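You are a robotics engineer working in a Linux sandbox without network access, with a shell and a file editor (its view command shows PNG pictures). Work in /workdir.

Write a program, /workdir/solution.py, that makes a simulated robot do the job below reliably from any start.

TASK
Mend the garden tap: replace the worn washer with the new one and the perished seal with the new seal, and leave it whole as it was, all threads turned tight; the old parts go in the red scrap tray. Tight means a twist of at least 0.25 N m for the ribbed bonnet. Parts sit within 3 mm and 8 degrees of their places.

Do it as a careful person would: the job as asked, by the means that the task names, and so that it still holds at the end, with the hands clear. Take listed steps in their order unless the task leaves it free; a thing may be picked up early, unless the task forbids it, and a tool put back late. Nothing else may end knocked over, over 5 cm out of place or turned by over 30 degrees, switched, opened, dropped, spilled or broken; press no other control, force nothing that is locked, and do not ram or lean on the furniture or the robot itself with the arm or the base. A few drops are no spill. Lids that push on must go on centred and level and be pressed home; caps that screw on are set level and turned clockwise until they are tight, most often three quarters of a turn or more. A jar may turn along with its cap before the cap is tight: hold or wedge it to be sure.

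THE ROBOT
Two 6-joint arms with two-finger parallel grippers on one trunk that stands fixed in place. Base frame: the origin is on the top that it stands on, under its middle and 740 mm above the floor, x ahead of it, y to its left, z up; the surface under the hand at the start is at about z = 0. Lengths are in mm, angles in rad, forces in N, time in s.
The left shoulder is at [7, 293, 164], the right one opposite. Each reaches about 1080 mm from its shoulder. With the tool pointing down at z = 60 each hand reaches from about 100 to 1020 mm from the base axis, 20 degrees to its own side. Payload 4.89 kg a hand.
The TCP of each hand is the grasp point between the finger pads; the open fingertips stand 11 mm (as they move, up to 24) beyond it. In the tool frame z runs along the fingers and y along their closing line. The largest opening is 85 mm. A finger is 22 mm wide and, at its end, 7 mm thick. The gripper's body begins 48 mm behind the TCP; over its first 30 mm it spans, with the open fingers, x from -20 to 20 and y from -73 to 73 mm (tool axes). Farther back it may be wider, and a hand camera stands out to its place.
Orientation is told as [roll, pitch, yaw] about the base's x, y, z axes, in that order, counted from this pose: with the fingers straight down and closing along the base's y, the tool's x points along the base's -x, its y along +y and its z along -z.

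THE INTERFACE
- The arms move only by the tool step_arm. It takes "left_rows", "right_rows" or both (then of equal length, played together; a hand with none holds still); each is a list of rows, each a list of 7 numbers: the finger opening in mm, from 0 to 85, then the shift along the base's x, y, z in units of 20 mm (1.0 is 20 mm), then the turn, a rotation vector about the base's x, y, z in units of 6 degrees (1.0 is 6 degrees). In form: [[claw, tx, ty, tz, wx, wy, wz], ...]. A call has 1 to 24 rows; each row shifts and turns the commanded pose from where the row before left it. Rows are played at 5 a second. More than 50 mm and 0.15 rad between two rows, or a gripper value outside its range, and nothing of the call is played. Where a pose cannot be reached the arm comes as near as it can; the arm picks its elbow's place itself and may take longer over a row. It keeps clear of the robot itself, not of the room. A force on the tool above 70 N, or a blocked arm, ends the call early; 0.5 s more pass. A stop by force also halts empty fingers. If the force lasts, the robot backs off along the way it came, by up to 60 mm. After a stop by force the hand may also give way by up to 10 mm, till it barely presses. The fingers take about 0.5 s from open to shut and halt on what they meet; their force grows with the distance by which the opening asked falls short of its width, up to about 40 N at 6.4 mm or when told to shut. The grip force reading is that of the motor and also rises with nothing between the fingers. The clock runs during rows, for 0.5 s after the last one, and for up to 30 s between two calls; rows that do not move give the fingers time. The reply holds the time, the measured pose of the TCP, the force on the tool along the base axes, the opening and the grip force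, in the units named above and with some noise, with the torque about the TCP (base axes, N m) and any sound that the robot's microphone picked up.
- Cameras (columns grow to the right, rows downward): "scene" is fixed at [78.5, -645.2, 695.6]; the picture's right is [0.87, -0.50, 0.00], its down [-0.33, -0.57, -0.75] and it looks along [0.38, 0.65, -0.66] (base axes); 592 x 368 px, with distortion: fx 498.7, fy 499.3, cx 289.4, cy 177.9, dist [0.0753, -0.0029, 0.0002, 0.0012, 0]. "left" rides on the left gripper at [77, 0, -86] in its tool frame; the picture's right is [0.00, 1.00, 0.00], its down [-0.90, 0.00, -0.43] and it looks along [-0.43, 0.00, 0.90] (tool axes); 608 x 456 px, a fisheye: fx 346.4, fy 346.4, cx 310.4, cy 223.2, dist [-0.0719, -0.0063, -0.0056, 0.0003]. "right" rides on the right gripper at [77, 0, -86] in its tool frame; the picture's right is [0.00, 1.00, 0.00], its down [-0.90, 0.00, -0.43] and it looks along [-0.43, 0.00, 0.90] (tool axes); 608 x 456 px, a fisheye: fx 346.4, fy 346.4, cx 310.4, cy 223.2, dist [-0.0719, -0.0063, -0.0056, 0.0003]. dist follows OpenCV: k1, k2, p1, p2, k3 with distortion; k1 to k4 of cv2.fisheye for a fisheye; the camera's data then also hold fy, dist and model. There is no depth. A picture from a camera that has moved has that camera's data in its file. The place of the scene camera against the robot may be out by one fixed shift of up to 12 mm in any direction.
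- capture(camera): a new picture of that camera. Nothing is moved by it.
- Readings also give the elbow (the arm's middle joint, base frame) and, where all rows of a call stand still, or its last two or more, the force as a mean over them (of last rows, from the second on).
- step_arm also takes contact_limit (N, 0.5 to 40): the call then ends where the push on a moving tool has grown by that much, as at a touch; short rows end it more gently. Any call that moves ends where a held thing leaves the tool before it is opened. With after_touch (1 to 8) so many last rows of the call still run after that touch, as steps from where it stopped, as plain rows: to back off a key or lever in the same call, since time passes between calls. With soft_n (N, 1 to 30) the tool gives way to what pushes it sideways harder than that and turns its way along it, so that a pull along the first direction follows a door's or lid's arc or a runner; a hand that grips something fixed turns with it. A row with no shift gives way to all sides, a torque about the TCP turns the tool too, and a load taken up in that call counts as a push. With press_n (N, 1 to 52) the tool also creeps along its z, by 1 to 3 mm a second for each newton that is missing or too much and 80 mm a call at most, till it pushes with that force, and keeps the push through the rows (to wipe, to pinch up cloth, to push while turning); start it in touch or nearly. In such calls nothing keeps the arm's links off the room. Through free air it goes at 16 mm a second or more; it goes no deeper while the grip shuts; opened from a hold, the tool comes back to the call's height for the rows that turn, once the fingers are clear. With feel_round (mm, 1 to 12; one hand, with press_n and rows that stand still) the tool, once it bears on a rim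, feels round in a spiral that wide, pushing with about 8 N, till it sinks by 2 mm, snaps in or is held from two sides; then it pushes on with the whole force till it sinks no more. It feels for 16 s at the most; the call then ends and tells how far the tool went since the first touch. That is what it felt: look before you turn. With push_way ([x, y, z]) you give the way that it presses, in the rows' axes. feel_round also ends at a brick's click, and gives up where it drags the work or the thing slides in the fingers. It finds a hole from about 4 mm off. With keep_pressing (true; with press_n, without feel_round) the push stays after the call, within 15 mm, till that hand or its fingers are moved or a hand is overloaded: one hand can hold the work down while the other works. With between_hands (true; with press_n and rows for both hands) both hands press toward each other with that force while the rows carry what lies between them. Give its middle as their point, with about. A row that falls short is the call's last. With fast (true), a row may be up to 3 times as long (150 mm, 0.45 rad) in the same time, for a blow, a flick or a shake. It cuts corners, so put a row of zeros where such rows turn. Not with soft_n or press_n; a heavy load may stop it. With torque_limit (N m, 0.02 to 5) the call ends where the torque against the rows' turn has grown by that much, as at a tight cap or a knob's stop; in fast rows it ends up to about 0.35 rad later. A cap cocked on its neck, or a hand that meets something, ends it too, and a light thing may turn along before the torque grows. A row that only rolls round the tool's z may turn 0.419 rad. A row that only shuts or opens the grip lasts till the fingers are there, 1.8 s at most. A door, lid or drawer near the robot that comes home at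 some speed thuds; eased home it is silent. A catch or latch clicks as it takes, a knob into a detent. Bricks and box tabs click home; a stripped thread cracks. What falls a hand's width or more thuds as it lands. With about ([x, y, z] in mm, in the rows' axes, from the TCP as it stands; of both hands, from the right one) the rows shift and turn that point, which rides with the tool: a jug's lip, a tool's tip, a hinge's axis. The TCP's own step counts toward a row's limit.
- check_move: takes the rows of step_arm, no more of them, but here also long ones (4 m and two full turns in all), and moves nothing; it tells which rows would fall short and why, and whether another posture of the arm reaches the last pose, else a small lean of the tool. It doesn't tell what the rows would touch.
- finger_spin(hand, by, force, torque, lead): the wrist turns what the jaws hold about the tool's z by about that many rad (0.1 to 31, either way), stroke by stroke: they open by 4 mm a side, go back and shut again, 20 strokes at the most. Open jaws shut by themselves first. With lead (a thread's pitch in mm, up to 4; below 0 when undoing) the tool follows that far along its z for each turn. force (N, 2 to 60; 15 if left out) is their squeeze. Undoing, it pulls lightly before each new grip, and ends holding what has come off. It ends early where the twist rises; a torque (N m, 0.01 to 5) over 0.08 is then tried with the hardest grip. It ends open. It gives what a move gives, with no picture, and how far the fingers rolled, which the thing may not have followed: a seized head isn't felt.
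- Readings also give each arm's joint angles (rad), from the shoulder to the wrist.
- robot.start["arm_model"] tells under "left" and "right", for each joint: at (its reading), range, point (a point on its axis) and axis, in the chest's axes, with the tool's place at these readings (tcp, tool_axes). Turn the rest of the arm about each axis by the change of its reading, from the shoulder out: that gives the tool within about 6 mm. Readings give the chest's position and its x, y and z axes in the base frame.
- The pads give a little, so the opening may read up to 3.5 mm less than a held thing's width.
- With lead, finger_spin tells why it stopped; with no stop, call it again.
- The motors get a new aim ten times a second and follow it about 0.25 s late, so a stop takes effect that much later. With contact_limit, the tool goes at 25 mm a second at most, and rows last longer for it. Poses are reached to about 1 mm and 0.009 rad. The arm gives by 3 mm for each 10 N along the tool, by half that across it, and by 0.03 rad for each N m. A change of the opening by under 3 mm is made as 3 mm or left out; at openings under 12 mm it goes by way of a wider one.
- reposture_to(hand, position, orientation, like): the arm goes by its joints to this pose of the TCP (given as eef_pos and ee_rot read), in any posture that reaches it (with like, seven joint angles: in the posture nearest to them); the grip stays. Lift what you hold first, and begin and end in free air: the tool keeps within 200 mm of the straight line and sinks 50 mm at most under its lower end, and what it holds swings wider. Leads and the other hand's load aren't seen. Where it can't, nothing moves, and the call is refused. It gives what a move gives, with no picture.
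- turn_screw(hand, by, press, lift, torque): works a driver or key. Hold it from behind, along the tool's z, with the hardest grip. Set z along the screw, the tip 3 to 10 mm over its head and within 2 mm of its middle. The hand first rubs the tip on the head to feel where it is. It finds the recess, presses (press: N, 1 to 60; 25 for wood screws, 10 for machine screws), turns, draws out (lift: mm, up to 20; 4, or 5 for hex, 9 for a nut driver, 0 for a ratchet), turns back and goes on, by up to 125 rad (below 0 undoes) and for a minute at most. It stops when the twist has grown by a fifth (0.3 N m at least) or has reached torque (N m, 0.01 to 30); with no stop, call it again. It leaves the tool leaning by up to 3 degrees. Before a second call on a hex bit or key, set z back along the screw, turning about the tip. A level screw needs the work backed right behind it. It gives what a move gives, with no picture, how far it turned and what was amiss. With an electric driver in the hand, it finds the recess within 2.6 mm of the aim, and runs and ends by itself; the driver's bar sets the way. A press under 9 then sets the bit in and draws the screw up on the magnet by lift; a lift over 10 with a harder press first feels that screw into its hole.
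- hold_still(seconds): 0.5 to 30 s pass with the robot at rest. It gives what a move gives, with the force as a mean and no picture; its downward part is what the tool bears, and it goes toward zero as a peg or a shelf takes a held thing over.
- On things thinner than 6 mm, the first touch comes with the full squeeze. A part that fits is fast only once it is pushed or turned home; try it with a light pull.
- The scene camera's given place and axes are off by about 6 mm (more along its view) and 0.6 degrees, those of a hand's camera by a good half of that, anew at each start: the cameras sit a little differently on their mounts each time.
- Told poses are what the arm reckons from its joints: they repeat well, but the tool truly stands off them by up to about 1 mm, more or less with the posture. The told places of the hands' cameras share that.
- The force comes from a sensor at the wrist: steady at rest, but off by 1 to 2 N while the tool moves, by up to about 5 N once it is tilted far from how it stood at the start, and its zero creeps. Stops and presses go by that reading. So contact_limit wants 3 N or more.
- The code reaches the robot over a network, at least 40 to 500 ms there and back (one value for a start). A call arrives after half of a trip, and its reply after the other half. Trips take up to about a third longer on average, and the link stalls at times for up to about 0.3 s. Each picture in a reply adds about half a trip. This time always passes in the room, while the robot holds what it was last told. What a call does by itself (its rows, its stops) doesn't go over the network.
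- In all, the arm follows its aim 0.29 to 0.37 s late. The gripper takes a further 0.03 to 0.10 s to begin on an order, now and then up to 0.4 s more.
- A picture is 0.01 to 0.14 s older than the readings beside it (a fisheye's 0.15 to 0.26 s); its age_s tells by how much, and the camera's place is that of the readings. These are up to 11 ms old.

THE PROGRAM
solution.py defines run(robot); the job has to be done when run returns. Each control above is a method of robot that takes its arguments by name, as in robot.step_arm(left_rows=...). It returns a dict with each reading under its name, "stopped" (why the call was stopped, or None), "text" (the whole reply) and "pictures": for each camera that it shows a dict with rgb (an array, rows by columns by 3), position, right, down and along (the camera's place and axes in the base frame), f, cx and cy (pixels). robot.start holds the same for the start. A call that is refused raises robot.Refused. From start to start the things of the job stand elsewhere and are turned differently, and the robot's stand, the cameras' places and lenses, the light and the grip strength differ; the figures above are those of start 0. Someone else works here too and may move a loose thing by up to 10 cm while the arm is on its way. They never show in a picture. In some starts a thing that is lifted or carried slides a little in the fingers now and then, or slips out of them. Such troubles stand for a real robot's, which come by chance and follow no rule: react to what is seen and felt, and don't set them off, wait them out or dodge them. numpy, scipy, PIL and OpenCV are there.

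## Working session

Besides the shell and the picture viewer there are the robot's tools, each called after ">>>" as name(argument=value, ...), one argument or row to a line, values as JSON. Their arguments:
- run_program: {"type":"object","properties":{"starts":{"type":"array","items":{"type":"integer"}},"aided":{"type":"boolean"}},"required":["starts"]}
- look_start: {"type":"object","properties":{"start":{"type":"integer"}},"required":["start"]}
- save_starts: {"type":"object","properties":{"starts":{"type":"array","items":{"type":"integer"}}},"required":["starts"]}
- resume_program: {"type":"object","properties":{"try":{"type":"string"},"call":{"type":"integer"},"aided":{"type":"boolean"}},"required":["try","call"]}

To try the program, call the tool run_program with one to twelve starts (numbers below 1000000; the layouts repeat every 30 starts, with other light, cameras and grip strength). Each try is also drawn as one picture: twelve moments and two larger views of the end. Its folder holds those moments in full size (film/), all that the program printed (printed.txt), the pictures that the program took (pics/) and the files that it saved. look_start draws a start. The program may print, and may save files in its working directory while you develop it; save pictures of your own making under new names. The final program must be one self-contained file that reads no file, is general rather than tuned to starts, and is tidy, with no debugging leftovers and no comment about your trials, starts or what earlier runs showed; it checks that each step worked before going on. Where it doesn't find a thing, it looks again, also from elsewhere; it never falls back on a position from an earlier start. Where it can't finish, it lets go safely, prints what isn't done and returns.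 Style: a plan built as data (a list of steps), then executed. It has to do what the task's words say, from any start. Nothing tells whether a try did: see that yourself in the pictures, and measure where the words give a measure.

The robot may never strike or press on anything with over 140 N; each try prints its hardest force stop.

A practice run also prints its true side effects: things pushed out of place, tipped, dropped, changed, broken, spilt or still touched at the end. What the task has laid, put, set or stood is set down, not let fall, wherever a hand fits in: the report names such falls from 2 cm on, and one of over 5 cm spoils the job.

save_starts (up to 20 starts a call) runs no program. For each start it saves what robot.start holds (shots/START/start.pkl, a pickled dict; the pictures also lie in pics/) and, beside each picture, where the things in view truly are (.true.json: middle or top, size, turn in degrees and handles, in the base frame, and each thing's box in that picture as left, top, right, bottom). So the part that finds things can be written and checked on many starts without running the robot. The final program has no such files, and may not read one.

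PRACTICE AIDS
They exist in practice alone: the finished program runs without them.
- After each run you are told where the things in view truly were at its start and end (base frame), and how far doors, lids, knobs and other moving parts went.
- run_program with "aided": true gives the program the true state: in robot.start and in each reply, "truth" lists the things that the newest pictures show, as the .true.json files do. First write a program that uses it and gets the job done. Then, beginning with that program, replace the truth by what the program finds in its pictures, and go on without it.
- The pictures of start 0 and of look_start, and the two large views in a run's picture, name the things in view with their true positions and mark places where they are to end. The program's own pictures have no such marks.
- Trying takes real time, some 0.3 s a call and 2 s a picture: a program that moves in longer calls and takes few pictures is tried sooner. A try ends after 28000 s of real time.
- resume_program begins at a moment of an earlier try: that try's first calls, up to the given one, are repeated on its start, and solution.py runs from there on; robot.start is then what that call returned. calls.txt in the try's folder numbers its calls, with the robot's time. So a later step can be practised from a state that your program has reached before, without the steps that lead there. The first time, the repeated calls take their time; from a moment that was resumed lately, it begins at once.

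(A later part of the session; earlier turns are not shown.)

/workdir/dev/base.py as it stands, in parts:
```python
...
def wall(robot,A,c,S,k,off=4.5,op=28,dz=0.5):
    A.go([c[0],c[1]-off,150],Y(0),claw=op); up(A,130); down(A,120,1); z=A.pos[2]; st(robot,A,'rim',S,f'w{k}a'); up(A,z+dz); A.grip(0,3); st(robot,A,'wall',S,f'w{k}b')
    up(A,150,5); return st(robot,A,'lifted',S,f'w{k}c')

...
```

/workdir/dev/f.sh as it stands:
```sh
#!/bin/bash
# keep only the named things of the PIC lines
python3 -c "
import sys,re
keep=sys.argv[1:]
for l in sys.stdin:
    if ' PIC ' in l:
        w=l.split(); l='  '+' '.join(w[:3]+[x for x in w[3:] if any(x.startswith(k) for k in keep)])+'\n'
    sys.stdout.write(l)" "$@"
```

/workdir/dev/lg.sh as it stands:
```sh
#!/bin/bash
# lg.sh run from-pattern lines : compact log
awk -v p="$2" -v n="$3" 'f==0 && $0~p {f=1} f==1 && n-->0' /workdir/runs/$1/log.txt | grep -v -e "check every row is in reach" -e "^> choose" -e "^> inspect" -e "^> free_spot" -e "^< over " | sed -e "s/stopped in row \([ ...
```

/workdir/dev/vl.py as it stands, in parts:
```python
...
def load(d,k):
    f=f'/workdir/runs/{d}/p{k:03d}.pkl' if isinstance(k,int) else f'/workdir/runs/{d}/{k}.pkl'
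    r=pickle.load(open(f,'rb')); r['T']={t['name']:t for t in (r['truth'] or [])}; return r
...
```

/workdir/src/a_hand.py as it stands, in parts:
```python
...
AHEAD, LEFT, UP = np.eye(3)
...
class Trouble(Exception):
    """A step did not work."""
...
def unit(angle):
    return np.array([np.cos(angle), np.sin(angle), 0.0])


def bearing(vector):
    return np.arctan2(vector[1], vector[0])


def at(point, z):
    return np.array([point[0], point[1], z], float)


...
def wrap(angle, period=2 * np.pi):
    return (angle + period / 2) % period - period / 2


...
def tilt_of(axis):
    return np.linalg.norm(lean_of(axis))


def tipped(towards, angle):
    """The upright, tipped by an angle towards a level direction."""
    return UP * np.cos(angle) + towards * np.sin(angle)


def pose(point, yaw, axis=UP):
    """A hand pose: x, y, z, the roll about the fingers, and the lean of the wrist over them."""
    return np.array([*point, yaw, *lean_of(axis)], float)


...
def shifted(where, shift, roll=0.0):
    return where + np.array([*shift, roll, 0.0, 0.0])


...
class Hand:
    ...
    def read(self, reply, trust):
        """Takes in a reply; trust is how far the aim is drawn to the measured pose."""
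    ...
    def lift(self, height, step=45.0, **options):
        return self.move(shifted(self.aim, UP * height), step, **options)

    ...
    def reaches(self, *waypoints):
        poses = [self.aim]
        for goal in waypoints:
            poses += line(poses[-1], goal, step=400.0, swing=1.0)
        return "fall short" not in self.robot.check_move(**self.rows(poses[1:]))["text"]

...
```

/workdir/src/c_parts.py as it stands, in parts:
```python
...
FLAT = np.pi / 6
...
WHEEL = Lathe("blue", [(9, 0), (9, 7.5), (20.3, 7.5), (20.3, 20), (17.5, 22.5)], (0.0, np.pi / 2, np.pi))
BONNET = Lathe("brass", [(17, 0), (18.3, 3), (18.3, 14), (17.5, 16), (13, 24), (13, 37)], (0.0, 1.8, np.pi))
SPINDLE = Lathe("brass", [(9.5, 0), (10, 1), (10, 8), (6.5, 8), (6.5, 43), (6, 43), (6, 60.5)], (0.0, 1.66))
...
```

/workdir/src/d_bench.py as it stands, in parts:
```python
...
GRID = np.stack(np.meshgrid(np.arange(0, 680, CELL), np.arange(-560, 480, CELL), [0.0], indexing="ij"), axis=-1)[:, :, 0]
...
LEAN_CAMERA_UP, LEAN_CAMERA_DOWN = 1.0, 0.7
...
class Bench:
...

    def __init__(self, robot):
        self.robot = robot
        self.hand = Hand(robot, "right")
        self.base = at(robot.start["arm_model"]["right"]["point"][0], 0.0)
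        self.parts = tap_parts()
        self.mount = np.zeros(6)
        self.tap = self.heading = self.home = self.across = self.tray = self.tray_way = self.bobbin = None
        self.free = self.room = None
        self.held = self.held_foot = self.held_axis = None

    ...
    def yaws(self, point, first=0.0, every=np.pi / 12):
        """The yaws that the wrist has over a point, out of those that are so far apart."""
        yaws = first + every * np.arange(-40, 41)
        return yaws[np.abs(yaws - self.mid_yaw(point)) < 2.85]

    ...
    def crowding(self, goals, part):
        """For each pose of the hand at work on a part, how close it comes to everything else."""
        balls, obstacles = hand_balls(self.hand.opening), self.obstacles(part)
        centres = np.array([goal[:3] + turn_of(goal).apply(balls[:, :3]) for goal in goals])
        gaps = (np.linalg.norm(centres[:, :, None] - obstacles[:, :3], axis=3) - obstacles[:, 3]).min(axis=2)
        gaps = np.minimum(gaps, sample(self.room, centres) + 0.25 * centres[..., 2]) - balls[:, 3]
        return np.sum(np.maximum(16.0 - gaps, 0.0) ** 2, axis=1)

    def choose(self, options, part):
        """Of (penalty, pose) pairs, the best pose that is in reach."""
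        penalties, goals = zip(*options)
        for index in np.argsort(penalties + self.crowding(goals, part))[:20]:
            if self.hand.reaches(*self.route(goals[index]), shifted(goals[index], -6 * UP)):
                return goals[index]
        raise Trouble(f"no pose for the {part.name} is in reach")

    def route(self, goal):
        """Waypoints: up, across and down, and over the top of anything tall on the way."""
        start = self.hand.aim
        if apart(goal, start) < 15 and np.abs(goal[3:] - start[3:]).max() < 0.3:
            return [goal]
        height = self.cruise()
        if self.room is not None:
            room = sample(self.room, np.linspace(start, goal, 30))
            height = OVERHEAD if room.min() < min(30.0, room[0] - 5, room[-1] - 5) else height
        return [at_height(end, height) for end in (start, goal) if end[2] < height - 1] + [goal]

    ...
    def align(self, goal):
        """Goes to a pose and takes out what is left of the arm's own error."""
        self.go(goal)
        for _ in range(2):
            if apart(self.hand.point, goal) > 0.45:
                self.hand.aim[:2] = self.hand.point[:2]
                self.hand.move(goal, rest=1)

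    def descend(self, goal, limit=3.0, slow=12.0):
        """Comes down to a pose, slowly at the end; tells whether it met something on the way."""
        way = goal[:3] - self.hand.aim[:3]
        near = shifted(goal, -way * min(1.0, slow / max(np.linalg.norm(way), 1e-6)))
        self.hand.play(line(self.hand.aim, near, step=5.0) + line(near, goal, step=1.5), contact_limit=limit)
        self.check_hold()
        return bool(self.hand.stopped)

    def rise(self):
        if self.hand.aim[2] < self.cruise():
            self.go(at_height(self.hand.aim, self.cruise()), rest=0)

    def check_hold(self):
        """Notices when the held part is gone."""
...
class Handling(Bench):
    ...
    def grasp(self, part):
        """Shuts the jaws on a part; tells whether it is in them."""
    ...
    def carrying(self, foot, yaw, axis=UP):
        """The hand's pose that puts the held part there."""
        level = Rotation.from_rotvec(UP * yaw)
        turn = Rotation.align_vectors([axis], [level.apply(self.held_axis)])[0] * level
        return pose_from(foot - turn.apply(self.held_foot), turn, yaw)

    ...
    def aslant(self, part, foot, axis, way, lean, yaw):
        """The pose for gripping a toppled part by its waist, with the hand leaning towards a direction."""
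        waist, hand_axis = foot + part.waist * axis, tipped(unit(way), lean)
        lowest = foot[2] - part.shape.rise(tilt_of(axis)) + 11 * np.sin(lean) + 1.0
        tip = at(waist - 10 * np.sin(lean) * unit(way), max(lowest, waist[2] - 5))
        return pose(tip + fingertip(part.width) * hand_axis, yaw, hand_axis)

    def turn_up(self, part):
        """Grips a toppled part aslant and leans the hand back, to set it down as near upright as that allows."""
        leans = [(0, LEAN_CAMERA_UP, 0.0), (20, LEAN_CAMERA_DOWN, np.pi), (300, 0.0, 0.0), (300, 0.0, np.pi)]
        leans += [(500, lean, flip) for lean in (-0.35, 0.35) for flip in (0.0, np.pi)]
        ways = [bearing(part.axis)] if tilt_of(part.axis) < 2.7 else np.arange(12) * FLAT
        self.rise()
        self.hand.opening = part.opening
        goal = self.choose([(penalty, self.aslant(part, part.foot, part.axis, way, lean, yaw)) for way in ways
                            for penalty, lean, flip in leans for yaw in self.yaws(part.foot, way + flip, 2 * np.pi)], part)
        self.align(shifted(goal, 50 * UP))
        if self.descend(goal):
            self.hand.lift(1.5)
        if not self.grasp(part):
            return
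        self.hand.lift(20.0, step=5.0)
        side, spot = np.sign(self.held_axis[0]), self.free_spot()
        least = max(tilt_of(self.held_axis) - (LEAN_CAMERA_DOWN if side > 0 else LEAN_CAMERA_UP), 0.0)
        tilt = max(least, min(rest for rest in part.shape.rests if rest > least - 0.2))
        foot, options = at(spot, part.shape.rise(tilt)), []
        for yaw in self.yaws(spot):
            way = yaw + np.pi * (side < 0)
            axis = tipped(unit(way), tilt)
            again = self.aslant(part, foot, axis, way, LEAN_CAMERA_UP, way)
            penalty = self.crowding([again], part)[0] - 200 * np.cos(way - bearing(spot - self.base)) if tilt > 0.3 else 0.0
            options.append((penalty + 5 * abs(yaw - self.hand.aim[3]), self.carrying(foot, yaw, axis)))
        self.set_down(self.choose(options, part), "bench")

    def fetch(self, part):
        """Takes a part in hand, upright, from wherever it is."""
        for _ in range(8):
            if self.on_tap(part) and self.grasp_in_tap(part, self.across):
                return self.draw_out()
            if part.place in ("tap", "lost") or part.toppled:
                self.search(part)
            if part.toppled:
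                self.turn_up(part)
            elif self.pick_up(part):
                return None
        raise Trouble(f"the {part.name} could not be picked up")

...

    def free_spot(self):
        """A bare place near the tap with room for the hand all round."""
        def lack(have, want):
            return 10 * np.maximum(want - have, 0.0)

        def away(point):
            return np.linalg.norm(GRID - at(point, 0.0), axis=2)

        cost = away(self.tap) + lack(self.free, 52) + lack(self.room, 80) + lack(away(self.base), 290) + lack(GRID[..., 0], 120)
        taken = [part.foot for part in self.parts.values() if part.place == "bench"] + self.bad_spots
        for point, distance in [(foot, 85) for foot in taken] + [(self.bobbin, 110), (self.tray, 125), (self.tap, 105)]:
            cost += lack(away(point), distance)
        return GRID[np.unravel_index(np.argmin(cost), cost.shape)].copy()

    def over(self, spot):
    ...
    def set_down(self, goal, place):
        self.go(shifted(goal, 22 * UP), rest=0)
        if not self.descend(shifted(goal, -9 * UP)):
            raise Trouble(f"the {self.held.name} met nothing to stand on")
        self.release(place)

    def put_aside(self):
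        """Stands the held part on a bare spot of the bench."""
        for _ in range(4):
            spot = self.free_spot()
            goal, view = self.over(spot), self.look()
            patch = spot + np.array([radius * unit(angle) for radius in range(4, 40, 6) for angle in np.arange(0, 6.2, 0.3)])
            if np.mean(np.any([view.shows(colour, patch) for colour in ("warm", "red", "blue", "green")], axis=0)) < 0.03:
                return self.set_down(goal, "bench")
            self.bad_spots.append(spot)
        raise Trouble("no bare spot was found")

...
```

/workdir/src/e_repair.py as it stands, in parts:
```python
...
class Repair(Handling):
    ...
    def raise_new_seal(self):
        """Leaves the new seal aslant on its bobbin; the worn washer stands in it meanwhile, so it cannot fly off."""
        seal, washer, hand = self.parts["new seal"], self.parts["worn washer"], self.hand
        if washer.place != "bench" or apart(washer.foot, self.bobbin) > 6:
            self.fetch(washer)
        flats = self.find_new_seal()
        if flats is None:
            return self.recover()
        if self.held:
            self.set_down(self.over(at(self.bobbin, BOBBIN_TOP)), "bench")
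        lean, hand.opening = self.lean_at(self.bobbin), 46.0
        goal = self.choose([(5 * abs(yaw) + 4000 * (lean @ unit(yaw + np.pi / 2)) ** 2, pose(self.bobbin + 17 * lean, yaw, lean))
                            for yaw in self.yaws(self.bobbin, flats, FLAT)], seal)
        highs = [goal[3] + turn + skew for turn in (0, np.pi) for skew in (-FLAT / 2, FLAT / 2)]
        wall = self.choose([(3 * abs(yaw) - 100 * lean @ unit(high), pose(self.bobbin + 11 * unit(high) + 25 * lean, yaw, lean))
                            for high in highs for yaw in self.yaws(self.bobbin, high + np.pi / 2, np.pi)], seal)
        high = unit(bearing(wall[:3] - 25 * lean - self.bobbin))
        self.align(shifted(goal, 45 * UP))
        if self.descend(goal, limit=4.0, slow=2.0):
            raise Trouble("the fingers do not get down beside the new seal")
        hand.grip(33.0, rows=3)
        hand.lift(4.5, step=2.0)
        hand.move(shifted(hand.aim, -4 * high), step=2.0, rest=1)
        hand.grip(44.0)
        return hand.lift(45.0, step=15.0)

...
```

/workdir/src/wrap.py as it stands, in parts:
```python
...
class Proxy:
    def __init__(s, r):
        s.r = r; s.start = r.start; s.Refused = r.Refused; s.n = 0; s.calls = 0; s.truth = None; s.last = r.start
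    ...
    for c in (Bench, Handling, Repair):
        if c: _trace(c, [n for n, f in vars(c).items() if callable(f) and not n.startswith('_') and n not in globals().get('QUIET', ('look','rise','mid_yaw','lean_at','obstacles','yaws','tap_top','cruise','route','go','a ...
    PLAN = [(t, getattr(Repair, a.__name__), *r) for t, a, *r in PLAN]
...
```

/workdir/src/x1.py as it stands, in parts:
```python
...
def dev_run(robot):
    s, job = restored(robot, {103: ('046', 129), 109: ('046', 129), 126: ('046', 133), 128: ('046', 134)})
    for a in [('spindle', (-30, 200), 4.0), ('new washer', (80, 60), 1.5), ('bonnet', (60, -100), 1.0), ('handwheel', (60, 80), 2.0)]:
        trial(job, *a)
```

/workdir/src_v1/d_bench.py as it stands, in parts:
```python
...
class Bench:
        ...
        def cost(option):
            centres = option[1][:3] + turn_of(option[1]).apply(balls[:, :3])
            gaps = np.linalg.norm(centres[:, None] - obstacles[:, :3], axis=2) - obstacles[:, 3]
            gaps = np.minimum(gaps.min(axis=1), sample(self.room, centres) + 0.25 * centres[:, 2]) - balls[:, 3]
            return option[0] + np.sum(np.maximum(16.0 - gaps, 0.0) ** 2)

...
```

```bash
cd /workdir && dev/lg.sh 053_start103 "turn_up .'spindle" 22 170 | dev/f.sh spindle; echo ...; dev/lg.sh 053_start103 "turn_up .'new" 30 170 | dev/f.sh newwash | grep -v check
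```

```text
> turn_up ['spindle'] 
  #32 step1 t255 [169.8,83.0,156.1] [~,-1.047] F [0.1,-0.4,-0.4] Tz -0.02 w 70.9  
< choose [141.91,67.74,27.93,0.51,0.0,0.0]
  #34 step15 t259 [142.0,68.1,77.9] [~,0.51] F [0.9,0.0,-0.3] Tz 0.01 w 31.6  
  #35 step16 t263 [142.3,68.7,28.1] [~,0.51] F [0.5,0.5,0.2] Tz 0.0 w 31.6 {cl: 3.0} 
> grasp ['spindle'] 
  #36 step2 t264 [142.3,68.9,28.2] [~,0.509] F [0.6,1.0,0.3] Tz 0.03 w 12.7  
< grasp True
  #37 step4 t266 [141.9,68.0,48.1] [~,0.509] F [0.8,0.1,-0.1] Tz 0.0 w 0.0  ['stopped in row 4 (right hand): the held thing left the tool; the commanded pose is now the m
< choose [176.0,102.96,28.2,-1.57,-0.0,-0.0]
> set_down [[176.0,102.96,28.2,-1.57,-0.0,-0.0],'bench'] 
  #39 step23 t271 [176.8,102.7,50.2] [~,-1.567] F [0.5,0.0,0.1] Tz 0.02 w 0.0  
  #40 step2 t272 [176.7,102.3,49.9] [~,-1.567] F [0.3,0.2,0.1] Tz 0.0 w 0.0  
<! set_down Trouble('the spindle slipped out of the fingers')
<! turn_up Trouble('the spindle slipped out of the fingers')
<! fetch Trouble('the spindle slipped out of the fingers')
RESULT spindle FAILED the spindle slipped out of the fingers ([144.0,69.0,8.0],97)
> recover [] 
...
> turn_up ['new washer'] 
  #84 step1 t327 [353.0,-38.7,155.5] [~,-2.094] F [0.2,-0.3,0.0] Tz 0.0 w 70.5  
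< choose [352.74,-74.21,23.55,-1.56,1.0,0.01]
  #86 step12 t330 [352.9,-73.7,73.6] [-0.012,0.997,-1.566] F [0.7,-1.2,1.7] Tz 0.09 w 24.1  
  #87 step2 t331 [352.7,-74.0,73.5] [0.007,1.001,-1.552] F [0.7,-1.1,1.4] Tz 0.1 w 24.1  
  #88 step16 t335 [352.4,-74.2,23.2] [0.007,1.001,-1.552] F [1.5,-1.0,1.6] Tz 0.18 w 24.1 {cl: 3.0} 
> grasp ['new washer'] 
  #89 step2 t336 [352.4,-74.3,23.2] [0.007,1.001,-1.552] F [1.5,-1.2,2.0] Tz 0.15 w 7.5  
< grasp True
  #90 step4 t338 [352.2,-73.9,43.1] [0.007,1.001,-1.552] F [1.4,-0.5,0.7] Tz 0.16 w 7.5  
< choose [176.0,88.98,33.93,-1.57,-0.7,-0.0]
> set_down [[176.0,88.98,33.93,-1.57,-0.7,-0.0],'bench'] 
  #92 step19 t342 [175.9,89.5,55.3] [-0.002,-0.701,-1.566] F [0.2,1.8,-1.6] Tz 0.02 w 7.5  
  #93 step13 t344 [176.3,90.1,37.9] [-0.003,-0.7,-1.566] F [0.4,1.8,-0.8] Tz 0.04 w 7.5 {cl: 3.0} ['TOUCH 6l']
> release ['bench'] 
  #94 step2 t346 [176.2,89.2,38.2] [-0.003,-0.7,-1.566] F [-0.2,2.0,-0.9] Tz 0.04 w 23.7  
  #95 step3 t347 [175.8,89.0,65.1] [-0.003,-0.7,-1.566] F [0.0,1.8,-1.4] Tz 0.01 w 23.7  
> pick_up ['new washer'] 
< choose [176.27,73.11,44.5,0.52,0.0,0.0]
  #97 step22 t352 [175.8,72.0,105.0] [~,0.522] F [0.6,0.0,0.2] Tz 0.03 w 23.7  
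> sight ['new washer'] 
  #98 PIC 19 newwash[176,73,16]
< sight True
   AT new washer bench [176.04  73.    16.5 ] tilt 0 way 0 [sc 1.00 al 1.00 seen 1.00 ov 0.90]
```

```bash
cd /workdir && dev/lg.sh 053_start103 "turn_up .'bonnet" 75 170 | dev/f.sh bonnet | grep -v -e 'step.*w 70'
```

```text
> turn_up ['bonnet'] 
< choose [395.65,-33.12,33.85,2.67,-0.16,-0.31]
  #146 step24 t414 [391.6,-30.1,156.5] [-0.234,0.019,1.169] F [-0.2,1.1,-0.5] Tz -0.01 w 56.4  
  #147 step14 t417 [395.2,-32.1,83.9] [-0.002,0.349,2.667] F [-0.4,1.3,-1.0] Tz -0.04 w 56.4  
  #148 step2 t418 [396.0,-33.2,84.0] [-0.002,0.349,2.667] F [-0.4,0.7,-0.8] Tz -0.03 w 56.4  
  #149 step16 t422 [396.3,-33.3,33.6] [-0.002,0.349,2.667] F [-0.6,1.3,-0.3] Tz -0.04 w 56.4 {cl: 3.0} 
> grasp ['bonnet'] 
  #150 step2 t424 [396.3,-33.2,33.5] [-0.002,0.349,2.667] F [-0.2,1.3,-0.6] Tz -0.04 w 38.4  
< grasp True
  #151 step4 t426 [396.3,-33.3,52.9] [-0.002,0.347,2.667] F [-0.1,1.4,-2.5] Tz -0.05 w 38.4  
< choose [179.06,-115.41,33.5,1.83,-0.34,-0.09]
> set_down [[179.06,-115.41,33.5,1.83,-0.34,-0.09],'bench'] 
  #153 step13 t429 [179.8,-116.1,55.2] [0.002,0.348,1.838] F [0.0,0.6,-2.0] Tz 0.02 w 38.4  
  #154 step12 t432 [179.3,-115.3,33.7] [0.004,0.349,1.838] F [-0.1,0.9,-0.3] Tz 0.02 w 38.4 {cl: 3.0} ['TOUCH 8l']
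> release ['bench'] 
  #155 step2 t433 [179.3,-115.3,33.6] [0.004,0.349,1.838] F [-0.1,1.1,-0.8] Tz 0.02 w 56.4  
  #156 step6 t435 [179.4,-115.6,90.0] [0.002,0.348,1.838] F [-0.7,0.7,-1.1] Tz 0.02 w 56.4  
> search ['bonnet'] 
> study ['bonnet',[176.15,-103.92,21.07]] 
  #157 step2 t436 [179.2,-115.4,155.7] [0.0,0.349,1.831] F [0.2,1.1,-1.5] Tz 0.01 w 56.4  
  #160 PIC 30 bonnet[180,-120,20]/90
  #163 PIC 31 bonnet[180,-120,20]/90
  #166 PIC 32 bonnet[180,-120,20]/90
< study ['View','View','View']
   AT bonnet bench [ 179.79 -120.15   16.86] tilt 103 way -75 [sc 0.97 al 0.92 seen 0.99 ov 0.85]
< search ['View','View','View']
> turn_up ['bonnet'] 
  #167 check right hand would fall short: row 3,4 (row 3: the arm would meet the robot's body; short by 130.0 mm and 0.0 rad; another posture of the arm reaches t
  #168 check right hand would fall short: row 4,5 (row 4: the arm would meet the robot's body; short by 71.0 mm and 0.0 rad; another posture of the arm reaches th
< choose [179.18,-117.79,35.23,-1.32,0.0,0.0]
  #170 step3 t447 [179.2,-118.4,85.1] [~,-1.311] F [0.4,-0.1,-0.3] Tz 0.02 w 56.4  
  #171 step2 t448 [179.1,-117.6,85.1] [~,-1.318] F [0.3,0.0,-0.1] Tz 0.02 w 56.4  
  #172 step16 t452 [179.5,-117.3,34.8] [~,-1.318] F [-0.2,0.3,0.1] Tz 0.04 w 56.4 {cl: 3.0} 
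> grasp ['bonnet'] 
  #173 step2 t454 [179.5,-117.3,34.8] [~,-1.318] F [0.0,0.2,-0.1] Tz 0.04 w 38.4  
< grasp True
  #174 step4 t456 [179.2,-117.8,54.8] [~,-1.319] F [0.7,-0.1,-1.0] Tz 0.0 w 38.4  
< choose [179.93,-118.67,34.8,-1.31,-0.0,-0.0]
> set_down [[179.93,-118.67,34.8,-1.31,-0.0,-0.0],'bench'] 
  #176 step1 t457 [179.9,-118.9,56.5] [~,-1.311] F [0.3,0.5,-1.5] Tz -0.02 w 38.4  
  #177 step12 t459 [180.1,-119.1,34.5] [~,-1.311] F [0.2,0.4,0.2] Tz 0.03 w 38.4 {cl: 3.0} ['TOUCH 8l']
> release ['bench'] 
  #178 step2 t460 [180.1,-119.1,34.5] [~,-1.311] F [-0.3,-0.1,0.4] Tz 0.04 w 56.4  
  #179 step6 t462 [179.6,-119.0,90.6] [~,-1.311] F [0.5,0.0,-0.4] Tz 0.02 w 56.4  
> search ['bonnet'] 
> study ['bonnet',[176.2,-104.42,21.07]] 
  #180 step2 t464 [179.8,-118.4,156.5] [~,-1.311] F [0.5,0.1,-0.5] Tz 0.01 w 56.4  
  #183 PIC 33 bonnet[181,-121,20]/90
  #186 PIC 34 bonnet[181,-121,20]/90
  #189 PIC 35 bonnet[181,-121,20]/90
< study ['View','View','View']
   AT bonnet bench [ 180.9  -121.5    16.86] tilt 103 way -75 [sc 0.97 al 0.92 seen 0.99 ov 0.85]
< search ['View','View','View']
> turn_up ['bonnet'] 
```

```bash
cd /workdir && python - <<'E'
p='src/c_parts.py'; s=open(p).read()
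s=s.replace("(0.0, 1.8, np.pi))","(0.0, np.pi / 2, 1.87, np.pi))")
open(p,'w').write(s)
p='src/d_bench.py'; s=open(p).read()
a=s.index("    def choose(self"); b=s.index("    def route(")
s=s[:a]+'''    def best(self, options, part):
        """Of options that begin with a penalty and a pose, the best whose pose is in reach."""
        penalties, goals, *_ = zip(*options)
        for index in np.argsort(penalties + self.crowding(goals, part))[:40]:
            if self.hand.reaches(*self.route(goals[index]), shifted(goals[index], -6 * UP)):
                return options[index]
        raise Trouble(f"no pose for the {part.name} is in reach")

    def choose(self, options, part):
        return self.best(options, part)[1]

'''+s[b:]
a=s.index("    def turn_up(self"); b=s.index("    def fetch(")
s=s[:a]+'''    def turn_up(self, part):
        """Grips a toppled part aslant and leans the hand back to stand it up; or lays it where that can be done."""
        leans = [(0, LEAN_CAMERA_UP, 0.0), (20, LEAN_CAMERA_DOWN, np.pi), (300, 0.0, 0.0), (300, 0.0, np.pi)]
        leans += [(500, lean, flip) for lean in (-0.35, 0.35) for flip in (0.0, np.pi)]
        ways = [bearing(part.axis)] if tilt_of(part.axis) < 2.7 else np.arange(12) * FLAT
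        self.rise()
        self.hand.opening = part.opening
        goal = self.choose([(penalty, self.aslant(part, part.foot, part.axis, way, lean, yaw)) for way in ways
                            for penalty, lean, flip in leans for yaw in self.yaws(part.foot, way + flip, 2 * np.pi)], part)
        self.align(shifted(goal, 50 * UP))
        if self.descend(goal):
            self.hand.lift(1.5)
        if not self.grasp(part):
            return
        self.hand.lift(20.0, step=5.0)
        self.check_hold()
        flip = np.pi * (self.held_axis[0] < 0)
        least = max(tilt_of(self.held_axis) - (LEAN_CAMERA_UP if flip else LEAN_CAMERA_DOWN), 0.0)
        tilt = max(least, min(rest for rest in part.shape.rests if rest > least - 0.2))
        options = []
        for rank, spot in enumerate(self.free_spots(8)):
            for yaw in self.yaws(spot, every=FLAT):
                foot, axis = at(spot, part.shape.rise(tilt)), tipped(unit(yaw + flip), tilt)
                down = self.carrying(foot, yaw, axis)
                again = self.aslant(part, foot, axis, yaw + flip, LEAN_CAMERA_DOWN if flip else LEAN_CAMERA_UP, yaw)
                inwards = np.cos(yaw + flip - bearing(self.base - spot)) * (tilt > 0.3)
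                options.append((10 * rank + 5 * abs(yaw) + 50 * inwards, again if tilt > 0.3 else down, down))
        self.set_down(self.best(options, part)[2], "bench")

'''+s[b:]
s=s.replace('''    def free_spot(self):
        """A bare place near the tap with room for the hand all round."""''','''    def free_spots(self, count):
        """Bare places near the tap with room for the hand all round, the best first."""''')
s=s.replace('''        taken = [part.foot for part in self.parts.values() if part.place == "bench"] + self.bad_spots
''','''        taken = [part.foot for part in self.parts.values() if part.place == "bench"]
''')
s=s.replace('''        return GRID[np.unravel_index(np.argmin(cost), cost.shape)].copy()
''','''        for _ in range(count):
            spot = GRID[np.unravel_index(np.argmin(cost), cost.shape)].copy()
            cost += lack(away(spot), 80)
            yield spot
''')
s=s.replace('''        for _ in range(4):
            spot = self.free_spot()
            goal, view''','''        for spot in self.free_spots(4):
            goal, view''')
s=s.replace('''            self.bad_spots.append(spot)
''','')
s=s.replace('''    def __init__(self, robot):
        super().__init__(robot)
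        self.bad_spots = []

''','')
open(p,'w').write(s)
p='src/e_repair.py'; s=open(p).read()
s=s.replace('''        wall = self.choose([(3 * abs(yaw) - 100 * lean @ unit(high), pose(self.bobbin + 11 * unit(high) + 25 * lean, yaw, lean))
                            for high in highs for yaw in self.yaws(self.bobbin, high + np.pi / 2, np.pi)], seal)
        high = unit(bearing(wall[:3] - 25 * lean - self.bobbin))
''','''        high = self.best([(3 * abs(yaw) - 100 * lean @ high, pose(self.bobbin + 11 * high + 25 * lean, yaw, lean), high)
                          for high in highs for yaw in self.yaws(self.bobbin, bearing(high) + np.pi / 2, np.pi)], seal)[2]
''')
s=s.replace("highs = [goal[3] + turn + skew for","highs = [unit(goal[3] + turn + skew) for")
open(p,'w').write(s)
p='src/wrap.py'; s=open(p).read()
s=s.replace("'free_spot'","'free_spots','best'")
open(p,'w').write(s)
p='src/x1.py'; s=open(p).read()
s=s.replace("[('spindle', (-30, 200), 4.0), ('new washer', (80, 60), 1.5), ('bonnet', (60, -100), 1.0), ('handwheel', (60, 80), 2.0)]","[('bonnet', (60, -100), 1.0), ('spindle', (-30, 200), 4.0), ('spindle', (-20, -20), 1.0), ('new washer', (-60, -30), 0.5), ('bonnet', (-20, -20), 0.3), ('handwheel', (-20, 0), 0.2), ('handwheel', (70, 0), 1.4)]")
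open(p,'w').write(s)
E
./mk.sh x0.py x1.py
```

```text
(no output)
```

>>> resume_program(
  try="046_start103",
  call=129,
  aided=true,
)

```text
start 103: the program ran to its end; ended at 1047 s after 663 calls; force stops 0; side effects: none; picture: runs/054_start103/film.png
truly, at the start (base frame, mm): new washer middle [353.0, -29.0, 16.0], turned 37.0 degrees; new seal middle [248.0, -195.0, 21.0], turned -92.0 degrees; ribbed bonnet middle [268.0, -50.0, 110.0], turned -90.0 degrees; blue handwheel middle [268.0, -50.0, 152.0], turned -90.0 degrees; perished seal middle [268.0, -50.0, 90.0], turned -90.0 degrees; tap scrap top [288.0, 200.0, 4.0], turned -90.0 degrees; steel parts dish middle [648.0, -570.0, 21.0], turned -90.0 degrees; lid middle [678.0, 430.0, 153.0], turned -90.0 degrees; garden tap leaflet middle [504.0, -183.0, 133.0], turned -93.0 degrees; penetrating oil can middle [678.0, 430.0, 81.0], turned -90.0 degrees; red scrap tray middle [288.0, 200.0, 11.0], turned -90.0 degrees
truly, at the end (base frame, mm): new washer middle [405.0, -19.0, 8.0], turned 0.0 degrees; new seal middle [252.0, -195.0, 22.0], turned -92.0 degrees; brass spindle middle [128.0, 73.0, 8.0], turned 180.0 degrees; ribbed bonnet middle [487.0, 90.0, 18.0], turned -83.0 degrees; blue handwheel middle [167.0, -15.0, 11.0], turned 75.0 degrees; worn washer middle [287.0, 230.0, 20.0], turned -60.0 degrees; perished seal middle [268.0, -50.0, 90.0], turned -90.0 degrees; tap scrap top [288.0, 200.0, 4.0], turned -90.0 degrees; single bobbin block middle [248.0, -195.0, 11.0], turned -92.0 degrees; red scrap tray middle [288.0, 200.0, 11.0], turned -90.0 degrees; garden tap leaflet middle [503.0, -184.0, 133.0], turned -93.0 degrees
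```

```bash
cd /workdir && grep -e RESULT -e Trace -e Error -e '<! [st][eu][ar]' -e '> turn_up' runs/054_*/log.txt | cut -c1-220
```

```text
RESULT bonnet found [379.13 -18.79  17.88] 107 true ([379.0, -19.0, 18.0], 109) [sc 0.99 al 0.90 seen 1.00 ov 0.88]
> turn_up ['bonnet'] 
> turn_up ['bonnet'] 
<! turn_up Trouble('the arm did not get there')
RESULT bonnet FAILED the arm did not get there ([163.0, -91.0, 20.0], 90)
> turn_up ['spindle'] 
> turn_up ['spindle'] 
> turn_up ['spindle'] 
> turn_up ['spindle'] 
> turn_up ['spindle'] 
> turn_up ['spindle'] 
> turn_up ['spindle'] 
RESULT spindle FAILED the spindle could not be picked up ([127.0, 73.0, 8.0], 96)
> turn_up ['spindle'] 
> turn_up ['spindle'] 
> turn_up ['spindle'] 
> turn_up ['spindle'] 
> turn_up ['spindle'] 
> turn_up ['spindle'] 
> turn_up ['spindle'] 
> turn_up ['spindle'] 
RESULT spindle FAILED the spindle could not be picked up ([127.0, 73.0, 8.0], 96)
RESULT new washer FAILED the new washer could not be picked up ([344.0, -24.0, 16.0], 0)
<! search Trouble('the bonnet slipped out of the fingers')
RESULT bonnet FAILED the bonnet slipped out of the fingers ([483.0, 105.0, 139.0], 60)
RESULT handwheel found [329.36  43.34  11.25] 0 true ([330.0, 44.0, 11.0], 0) [sc 1.00 al 1.00 seen 1.00 ov 0.94]
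RESULT   in hand [329.72  43.19 145.65] ([330.0, 43.0, 145.0], 0) t 974.0
RESULT handwheel found [356.76  -5.35  11.25] 0 true ([357.0, -5.0, 11.0], 180) [sc 1.00 al 1.00 seen 1.00 ov 0.94]
RESULT   in hand [357.25  -5.52 145.35] ([357.0, -5.0, 145.0], 180) t 1037.5
```

```bash
cd /workdir && grep -n -e RESULT -e '> turn_up' runs/054_start103/log.txt | cut -c1-80 | head -8; dev/lg.sh 054_start103 "turn_up .'bonnet" 62 230 | dev/f.sh bonnet | grep -v -e 'step.*w 70' -e '^< study' -e '^< search' -e '^> study' -e '^> search' -e grasp
```

```text
35:RESULT bonnet found [379.13 -18.79  17.88] 107 true ([379.0, -19.0, 18.0], 10
52:> turn_up ['bonnet'] 
86:> turn_up ['bonnet'] 
105:RESULT bonnet FAILED the arm did not get there ([163.0, -91.0, 20.0], 90)
192:> turn_up ['spindle'] 
222:> turn_up ['spindle'] 
249:> turn_up ['spindle'] 
276:> turn_up ['spindle'] 
> turn_up ['bonnet'] 
  #30 step1 t259 [396.3,-14.2,156.6] [~,-2.091] F [0.5,-0.4,-0.8] Tz 0.0 w 69.9  
< choose [381.53,-18.2,36.41,0.28,0.0,0.0]
  #32 step20 t264 [380.7,-17.8,86.5] [~,0.276] F [0.8,0.4,0.1] Tz 0.04 w 56.0  
  #33 step2 t265 [381.6,-18.0,86.4] [~,0.285] F [1.0,0.2,0.2] Tz 0.03 w 56.0  
  #34 step16 t269 [382.1,-17.8,35.9] [~,0.285] F [0.5,-0.1,0.0] Tz 0.04 w 56.0 {cl: 3.0} 
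  #35 step2 t271 [382.1,-17.7,35.9] [~,0.285] F [0.2,0.2,-0.3] Tz 0.04 w 38.7  
  #36 step4 t272 [381.5,-17.9,55.9] [~,0.285] F [1.0,-0.1,-1.0] Tz -0.03 w 38.7  
> set_down [[170.88,-95.13,34.62,-1.05,0.26,0.15],'bench'] 
  #38 step16 t276 [170.2,-94.9,56.6] [-0.005,0.3,-1.049] F [0.4,-0.7,-0.4] Tz 0.01 w 38.7  
  #39 step13 t278 [171.1,-95.3,35.1] [0.0,0.308,-1.047] F [0.6,-1.2,1.2] Tz 0.01 w 38.7 {cl: 3.0} ['TOUCH 8l']
> release ['bench'] 
  #40 step2 t280 [171.1,-95.4,35.1] [0.0,0.308,-1.047] F [0.8,-1.0,1.0] Tz 0.04 w 56.0  
  #41 step6 t282 [171.2,-95.5,87.4] [0.0,0.308,-1.047] F [0.6,-0.9,0.2] Tz 0.03 w 56.0  
  #42 step2 t283 [171.1,-95.1,156.0] [0.0,0.308,-1.047] F [0.7,-0.7,0.6] Tz 0.0 w 56.0  
  #44 step4 t284 [176.5,-103.8,156.3] [~,-1.049] F [0.3,0.8,0.0] Tz 0.0 w 69.9  
  #45 PIC 8 bonnet[163,-91,20]/90
  #47 step7 t287 [176.4,-103.8,156.3] [~,1.054] F [0.3,0.2,-0.1] Tz 0.0 w 69.9  
  #48 PIC 9 bonnet[163,-91,20]/90
  #50 step7 t289 [176.5,-103.6,156.0] [~,3.142] F [1.0,-0.1,-0.6] Tz 0.01 w 69.9  
  #51 PIC 10 bonnet[163,-91,20]/90
   AT bonnet bench [162.37 -92.14  18.3 ] tilt 90 way 120 [sc 0.98 al 0.98 seen 1.00 ov 0.89]
> turn_up ['bonnet'] 
< choose [159.49,-87.16,30.74,-1.05,-0.61,-0.35]
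  #53 step24 t298 [164.2,-91.9,155.9] [-0.457,-0.307,-0.03] F [-0.4,1.7,-1.7] Tz -0.02 w 56.0  
  #54 step10 t301 [160.3,-87.7,81.2] [0.0,-0.702,-1.045] F [0.0,2.1,-1.3] Tz -0.08 w 56.0  
  #55 step2 t302 [159.3,-87.3,81.2] [0.0,-0.7,-1.046] F [-0.3,2.4,-1.5] Tz -0.09 w 56.0  
  #56 step16 t306 [159.6,-87.3,30.1] [0.0,-0.702,-1.046] F [-0.2,2.3,-1.7] Tz -0.07 w 56.0 {cl: 3.0} 
  #57 step2 t308 [159.6,-87.4,30.2] [-0.002,-0.702,-1.046] F [-0.1,2.5,-1.5] Tz -0.1 w 37.6  
  #58 step4 t310 [159.5,-87.7,50.3] [0.0,-0.702,-1.046] F [-0.2,2.5,-2.7] Tz -0.09 w 37.6  
  #59 check right hand would fall short: row 4,5 (row 4: the arm would meet the robot's body; short by 126.0 mm and 0.0 rad; no clear posture reaches the last po
> set_down [[371.9,88.0,23.99,0.0,0.0,0.87],'bench'] 
  #61 step19 t315 [379.3,93.3,98.7] [0.026,0.847,0.025] F [1.1,-1.8,-1.0] Tz -0.14 w 37.6  ['the right forearm leant on something,up to 101 N','hardest press of base,trunk or arm so far: 98 N','stops so far: 1','stopped in row 19 
<! set_down Trouble('the arm did not get there')
<! turn_up Trouble('the arm did not get there')
<! fetch Trouble('the arm did not get there')
RESULT bonnet FAILED the arm did not get there ([163.0,-91.0,20.0],90)
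> recover [] 
  #62 step2 t316 [379.3,93.1,158.1] [0.026,0.847,0.025] F [1.1,-1.8,-1.4] Tz -0.14 w 37.6  ['hardest press of base,trunk or arm so far: 98 N','stops so far: 1']
> put_aside [] 
> over [[176.0,-104.0,0.0]] 
  #63 check right hand would fall short: row 3,4 (row 3: the arm would meet the robot's body; short by 91.0 mm and 0.0 rad; another posture of the arm reaches th
  #64 check right hand would fall short: row 3,4 (row 3: the arm would meet the robot's body; short by 126.0 mm and 0.0 rad; no clear posture reaches the last po
  #65 check right hand would fall short: row 3,4,5 (row 3: the arm would meet the robot's body; short by 38.0 mm and 0.262 rad; no clear posture reaches the las
```

```bash
cd /workdir && dev/lg.sh 054_start103 "turn_up .'spindle" 75 200 | dev/f.sh spindle | grep -v -e 'step.*w 70' -e '^< study' -e '^< search' -e '^> study' -e '^> search' -e grasp | awk '/check/{c++; if(c>2) next} {print}' | head -36
```

```text
> turn_up ['spindle'] 
  #110 step1 t369 [126.7,71.9,158.8] [~,-3.136] F [-0.1,-0.4,-0.9] Tz 0.02 w 37.6  ['hardest press of base,trunk or arm so far: 98 N','stops so far: 1']
< choose [124.55,72.07,27.93,-0.0,0.0,0.0]
  #112 step24 t374 [123.9,72.8,118.5] [~,0.007] F [0.4,0.1,-1.1] Tz 0.03 w 37.6  ['hardest press of base,trunk or arm so far: 98 N','stops so far: 1']
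  #113 step2 t376 [124.6,71.6,78.0] [~,-0.001] F [0.3,0.2,-0.8] Tz 0.05 w 37.6  ['hardest press of base,trunk or arm so far: 98 N','stops so far: 1']
  #114 step2 t377 [124.6,72.6,77.8] [~,-0.001] F [-0.1,0.0,-0.8] Tz 0.03 w 37.6  ['hardest press of base,trunk or arm so far: 98 N','stops so far: 1']
  #115 step2 t378 [124.4,71.7,77.4] [~,-0.001] F [0.2,0.3,-0.8] Tz 0.02 w 37.6  ['hardest press of base,trunk or arm so far: 98 N','stops so far: 1']
  #116 step16 t380 [124.4,72.0,58.2] [~,-0.001] F [0.3,0.1,-0.8] Tz 0.02 w 37.6 {cl: 3.0} ['hardest press of base,trunk or arm so far: 98 N','stops so far: 1','TOUCH 6l']
  #117 step1 t381 [124.8,71.8,60.0] [~,-0.001] F [0.0,0.4,-0.6] Tz 0.01 w 37.6  ['hardest press of base,trunk or arm so far: 98 N','stops so far: 1']
  #118 step2 t382 [124.8,71.8,59.7] [~,-0.002] F [-0.1,0.4,-0.9] Tz 0.01 w 37.6  ['hardest press of base,trunk or arm so far: 98 N','stops so far: 1']
  #119 step2 t384 [124.6,72.1,59.4] [~,-0.002] F [-0.3,0.3,-0.8] Tz 0.01 w 37.6  ['hardest press of base,trunk or arm so far: 98 N','stops so far: 1']
  #120 step3 t385 [124.5,71.7,159.1] [~,-0.002] F [0.3,0.0,-1.9] Tz 0.0 w 37.6  ['hardest press of base,trunk or arm so far: 98 N','stops so far: 1']
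  #122 step9 t388 [156.2,71.6,159.1] [~,-1.045] F [-0.4,0.2,-1.1] Tz 0.03 w 37.6  ['hardest press of base,trunk or arm so far: 98 N','stops so far: 1']
  #123 PIC 23 spindle[127,73,8]/96
  #125 step7 t390 [156.1,71.7,158.8] [~,1.04] F [0.0,-0.1,-1.6] Tz -0.01 w 37.6  ['hardest press of base,trunk or arm so far: 98 N','stops so far: 1']
  #126 PIC 24 spindle[127,73,8]/96
  #128 step7 t392 [156.0,71.6,159.2] [~,3.14] F [0.2,0.3,-1.1] Tz 0.01 w 37.6  ['hardest press of base,trunk or arm so far: 98 N','stops so far: 1']
  #129 PIC 25 spindle[127,73,8]/96
   AT spindle bench [125.83  72.1    8.67] tilt 95 way 180 [sc 0.97 al 0.93 seen 1.00 ov 0.84]
> turn_up ['spindle'] 
< choose [124.08,72.1,27.93,-0.0,0.0,0.0]
  #131 step24 t400 [124.3,72.0,119.0] [~,-0.002] F [0.4,-0.4,-1.5] Tz 0.01 w 37.6  ['hardest press of base,trunk or arm so far: 98 N','stops so far: 1']
  #132 step2 t401 [124.2,71.8,77.7] [~,0.0] F [0.3,0.2,-1.1] Tz 0.02 w 37.6  ['hardest press of base,trunk or arm so far: 98 N','stops so far: 1']
  #133 step16 t403 [124.4,72.1,58.0] [~,0.0] F [0.9,0.1,0.4] Tz 0.04 w 37.6 {cl: 3.0} ['hardest press of base,trunk or arm so far: 98 N','stops so far: 1','TOUCH 7l']
  #134 step1 t404 [124.5,72.0,59.5] [~,0.0] F [0.1,0.1,-1.0] Tz 0.03 w 37.6  ['hardest press of base,trunk or arm so far: 98 N','stops so far: 1']
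  #135 step2 t405 [124.5,72.0,59.2] [~,0.0] F [0.7,0.2,-1.0] Tz 0.03 w 37.6  ['hardest press of base,trunk or arm so far: 98 N','stops so far: 1']
  #136 step2 t406 [124.2,72.0,58.9] [~,0.0] F [0.3,0.3,-0.8] Tz 0.03 w 37.6  ['hardest press of base,trunk or arm so far: 98 N','stops so far: 1']
  #137 step3 t407 [124.1,71.8,158.4] [~,0.0] F [0.7,0.4,-1.7] Tz 0.02 w 37.6  ['hardest press of base,trunk or arm so far: 98 N','stops so far: 1']
  #139 step9 t410 [156.2,72.2,158.6] [~,-1.047] F [0.0,0.2,-0.7] Tz 0.03 w 37.6  ['hardest press of base,trunk or arm so far: 98 N','stops so far: 1']
  #140 PIC 26 spindle[127,73,8]/96
  #142 step7 t412 [156.2,72.0,157.8] [~,1.044] F [0.7,0.3,-1.5] Tz 0.02 w 37.6  ['hardest press of base,trunk or arm so far: 98 N','stops so far: 1']
  #143 PIC 27 spindle[127,73,8]/96
  #145 step7 t415 [156.0,72.1,159.3] [~,3.138] F [0.4,0.2,-1.0] Tz 0.03 w 37.6  ['hardest press of base,trunk or arm so far: 98 N','stops so far: 1']
  #146 PIC 28 spindle[127,73,8]/96
   AT spindle bench [126.    72.08   8.67] tilt 95 way 180 [sc 0.97 al 0.93 seen 1.00 ov 0.83]
> turn_up ['spindle'] 
```

```bash
cd /workdir && grep -n "forearm" runs/054_start103/log.txt | head -2 | cut -c1-420; python - <<'E'
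import pickle,numpy as np
np.set_printoptions(suppress=True,precision=1)
s=pickle.load(open('shots/13/start.pkl','rb'))
m=s['arm_model']['right']
for k,v in m.items(): print(k,np.round(np.array(v),2).tolist())
print(s['right_eef_pos'],s['right_elbow'],s['chest position'] if 'chest position' in s else [k for k in s if 'chest' in k])
E
ls runs/054_start103/film | head -20; python - <<'E'
import json,glob
for i in range(30):
    T=json.load(open(glob.glob(f'/workdir/shots/{i}/pics/*scene.true.json')[0]))
    T=T if isinstance(T,list) else T.get('things',T)
    print(i,[(t['name'].split()[-1],[int(v) for v in t.get('centre',t.get('top'))[:2]],int(t['yaw'])) for t in T if any(w in t['name'] for w in('leaflet',))], end='; ')
E
```

```text
101:  #61 step19 t315 [379.3, 93.3, 98.7] [0.026, 0.847, 0.025] F [1.1, -1.8, -1.0] Tz -0.14 w 37.6  ['the right forearm leant on something, up to 101 N', 'hardest press of base, trunk or arm so far: 98 N', 'stops so far: 1', 'stopped in row 19 (right hand): the arm was blocked (forearm on something outside); the commanded pose is now ']
at [-0.15, -0.0, 0.0, 1.48, 1.47, 1.57, -0.15]
range [[-2.97, 2.97], [-1.66, 1.95], [0.0, 0.0], [0.03, 2.86], [-1.15, 4.76], [-2.97, 2.97], [-3.05, 3.05]]
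point [[60.0, -420.0, 0.0], [80.9, -283.6, 0.0], [80.9, -283.6, 0.0], [59.8, -412.9, 425.0], [445.5, -471.9, 462.6], [464.8, -346.4, 462.6], [563.6, -361.5, 362.6]]
axis [[0.0, 0.0, 1.0], [0.15, 0.99, 0.0], [0.0, 0.0, 0.0], [0.15, 0.99, 0.0], [-0.15, -0.99, 0.0], [-0.99, 0.15, 0.0], [0.0, -0.0, -1.0]]
00_216s.png
01_259s.png
02_293s.png
03_344s.png
04_405s.png
05_451s.png
06_531s.png
07_588s.png
08_689s.png
09_806s.png
10_895s.png
11_1047s.png
0 [('leaflet', [560, -97], -92)]; 1 [('leaflet', [636, -38], -95)]; 2 [('leaflet', [527, -91], -96)]; 3 [('leaflet', [513, -85], -94)]; 4 [('leaflet', [596, 81], -82)]; 5 [('leaflet', [566, -129], -107)]; 6 [('leaflet', [427, 108], -93)]; 7 [('leaflet', [534, 54], -95)]; 8 [('leaflet', [534, -80], -103)]; 9 [('leaflet', [386, -188], -93)]; 10 [('leaflet', [524, -55], -86)]; 11 [('leaflet', [579, -71], -96)]; 12 [('leaflet', [598, 31], -94)]; 13 [('leaflet', [504, -183], -93)]; 14 [('leaflet', [611, -72], -87)]; 15 [('leaflet', [578, -227], -77)]; 16 [('leaflet', [503, -80], -83)]; 17 [('leaflet', [502, -177], -96)]; 18 [('leaflet', [544, 98], -88)]; 19 [('leaflet', [556, -256], -99)]; 20 [('leaflet', [615, -89], -84)]; 21 [('leaflet', [487, 31], -97)]; 22 [('leaflet', [552, -155], -90)]; 23 [('leaflet', [552, 52], -108)]; 24 [('leaflet', [493, 18], -98)]; 25 [('leaflet', [608, -48], -102)]; 26 [('leaflet', [548, -19], -97)]; 27 [('leaflet', [574, 0], -85)]; 28 [('leaflet', [619, -91], -91)]; 29 [('leaflet', [578, -84], -82)]; Traceback (most recent call last):
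    return bound(*args, **kwds)
numpy._core._exceptions._UFuncOutputCastingError: Cannot cast ufunc 'multiply' output from dtype('float64') to dtype('bool') with casting rule 'same_kind'

During handling of the above exception, another exception occurred:

Traceback (most recent call last):
  File "<stdin>", line 5, in <module>
numpy._core._exceptions._UFuncOutputCastingError: Cannot cast ufunc 'multiply' output from dtype('float64') to dtype('bool') with casting rule 'same_kind'
```

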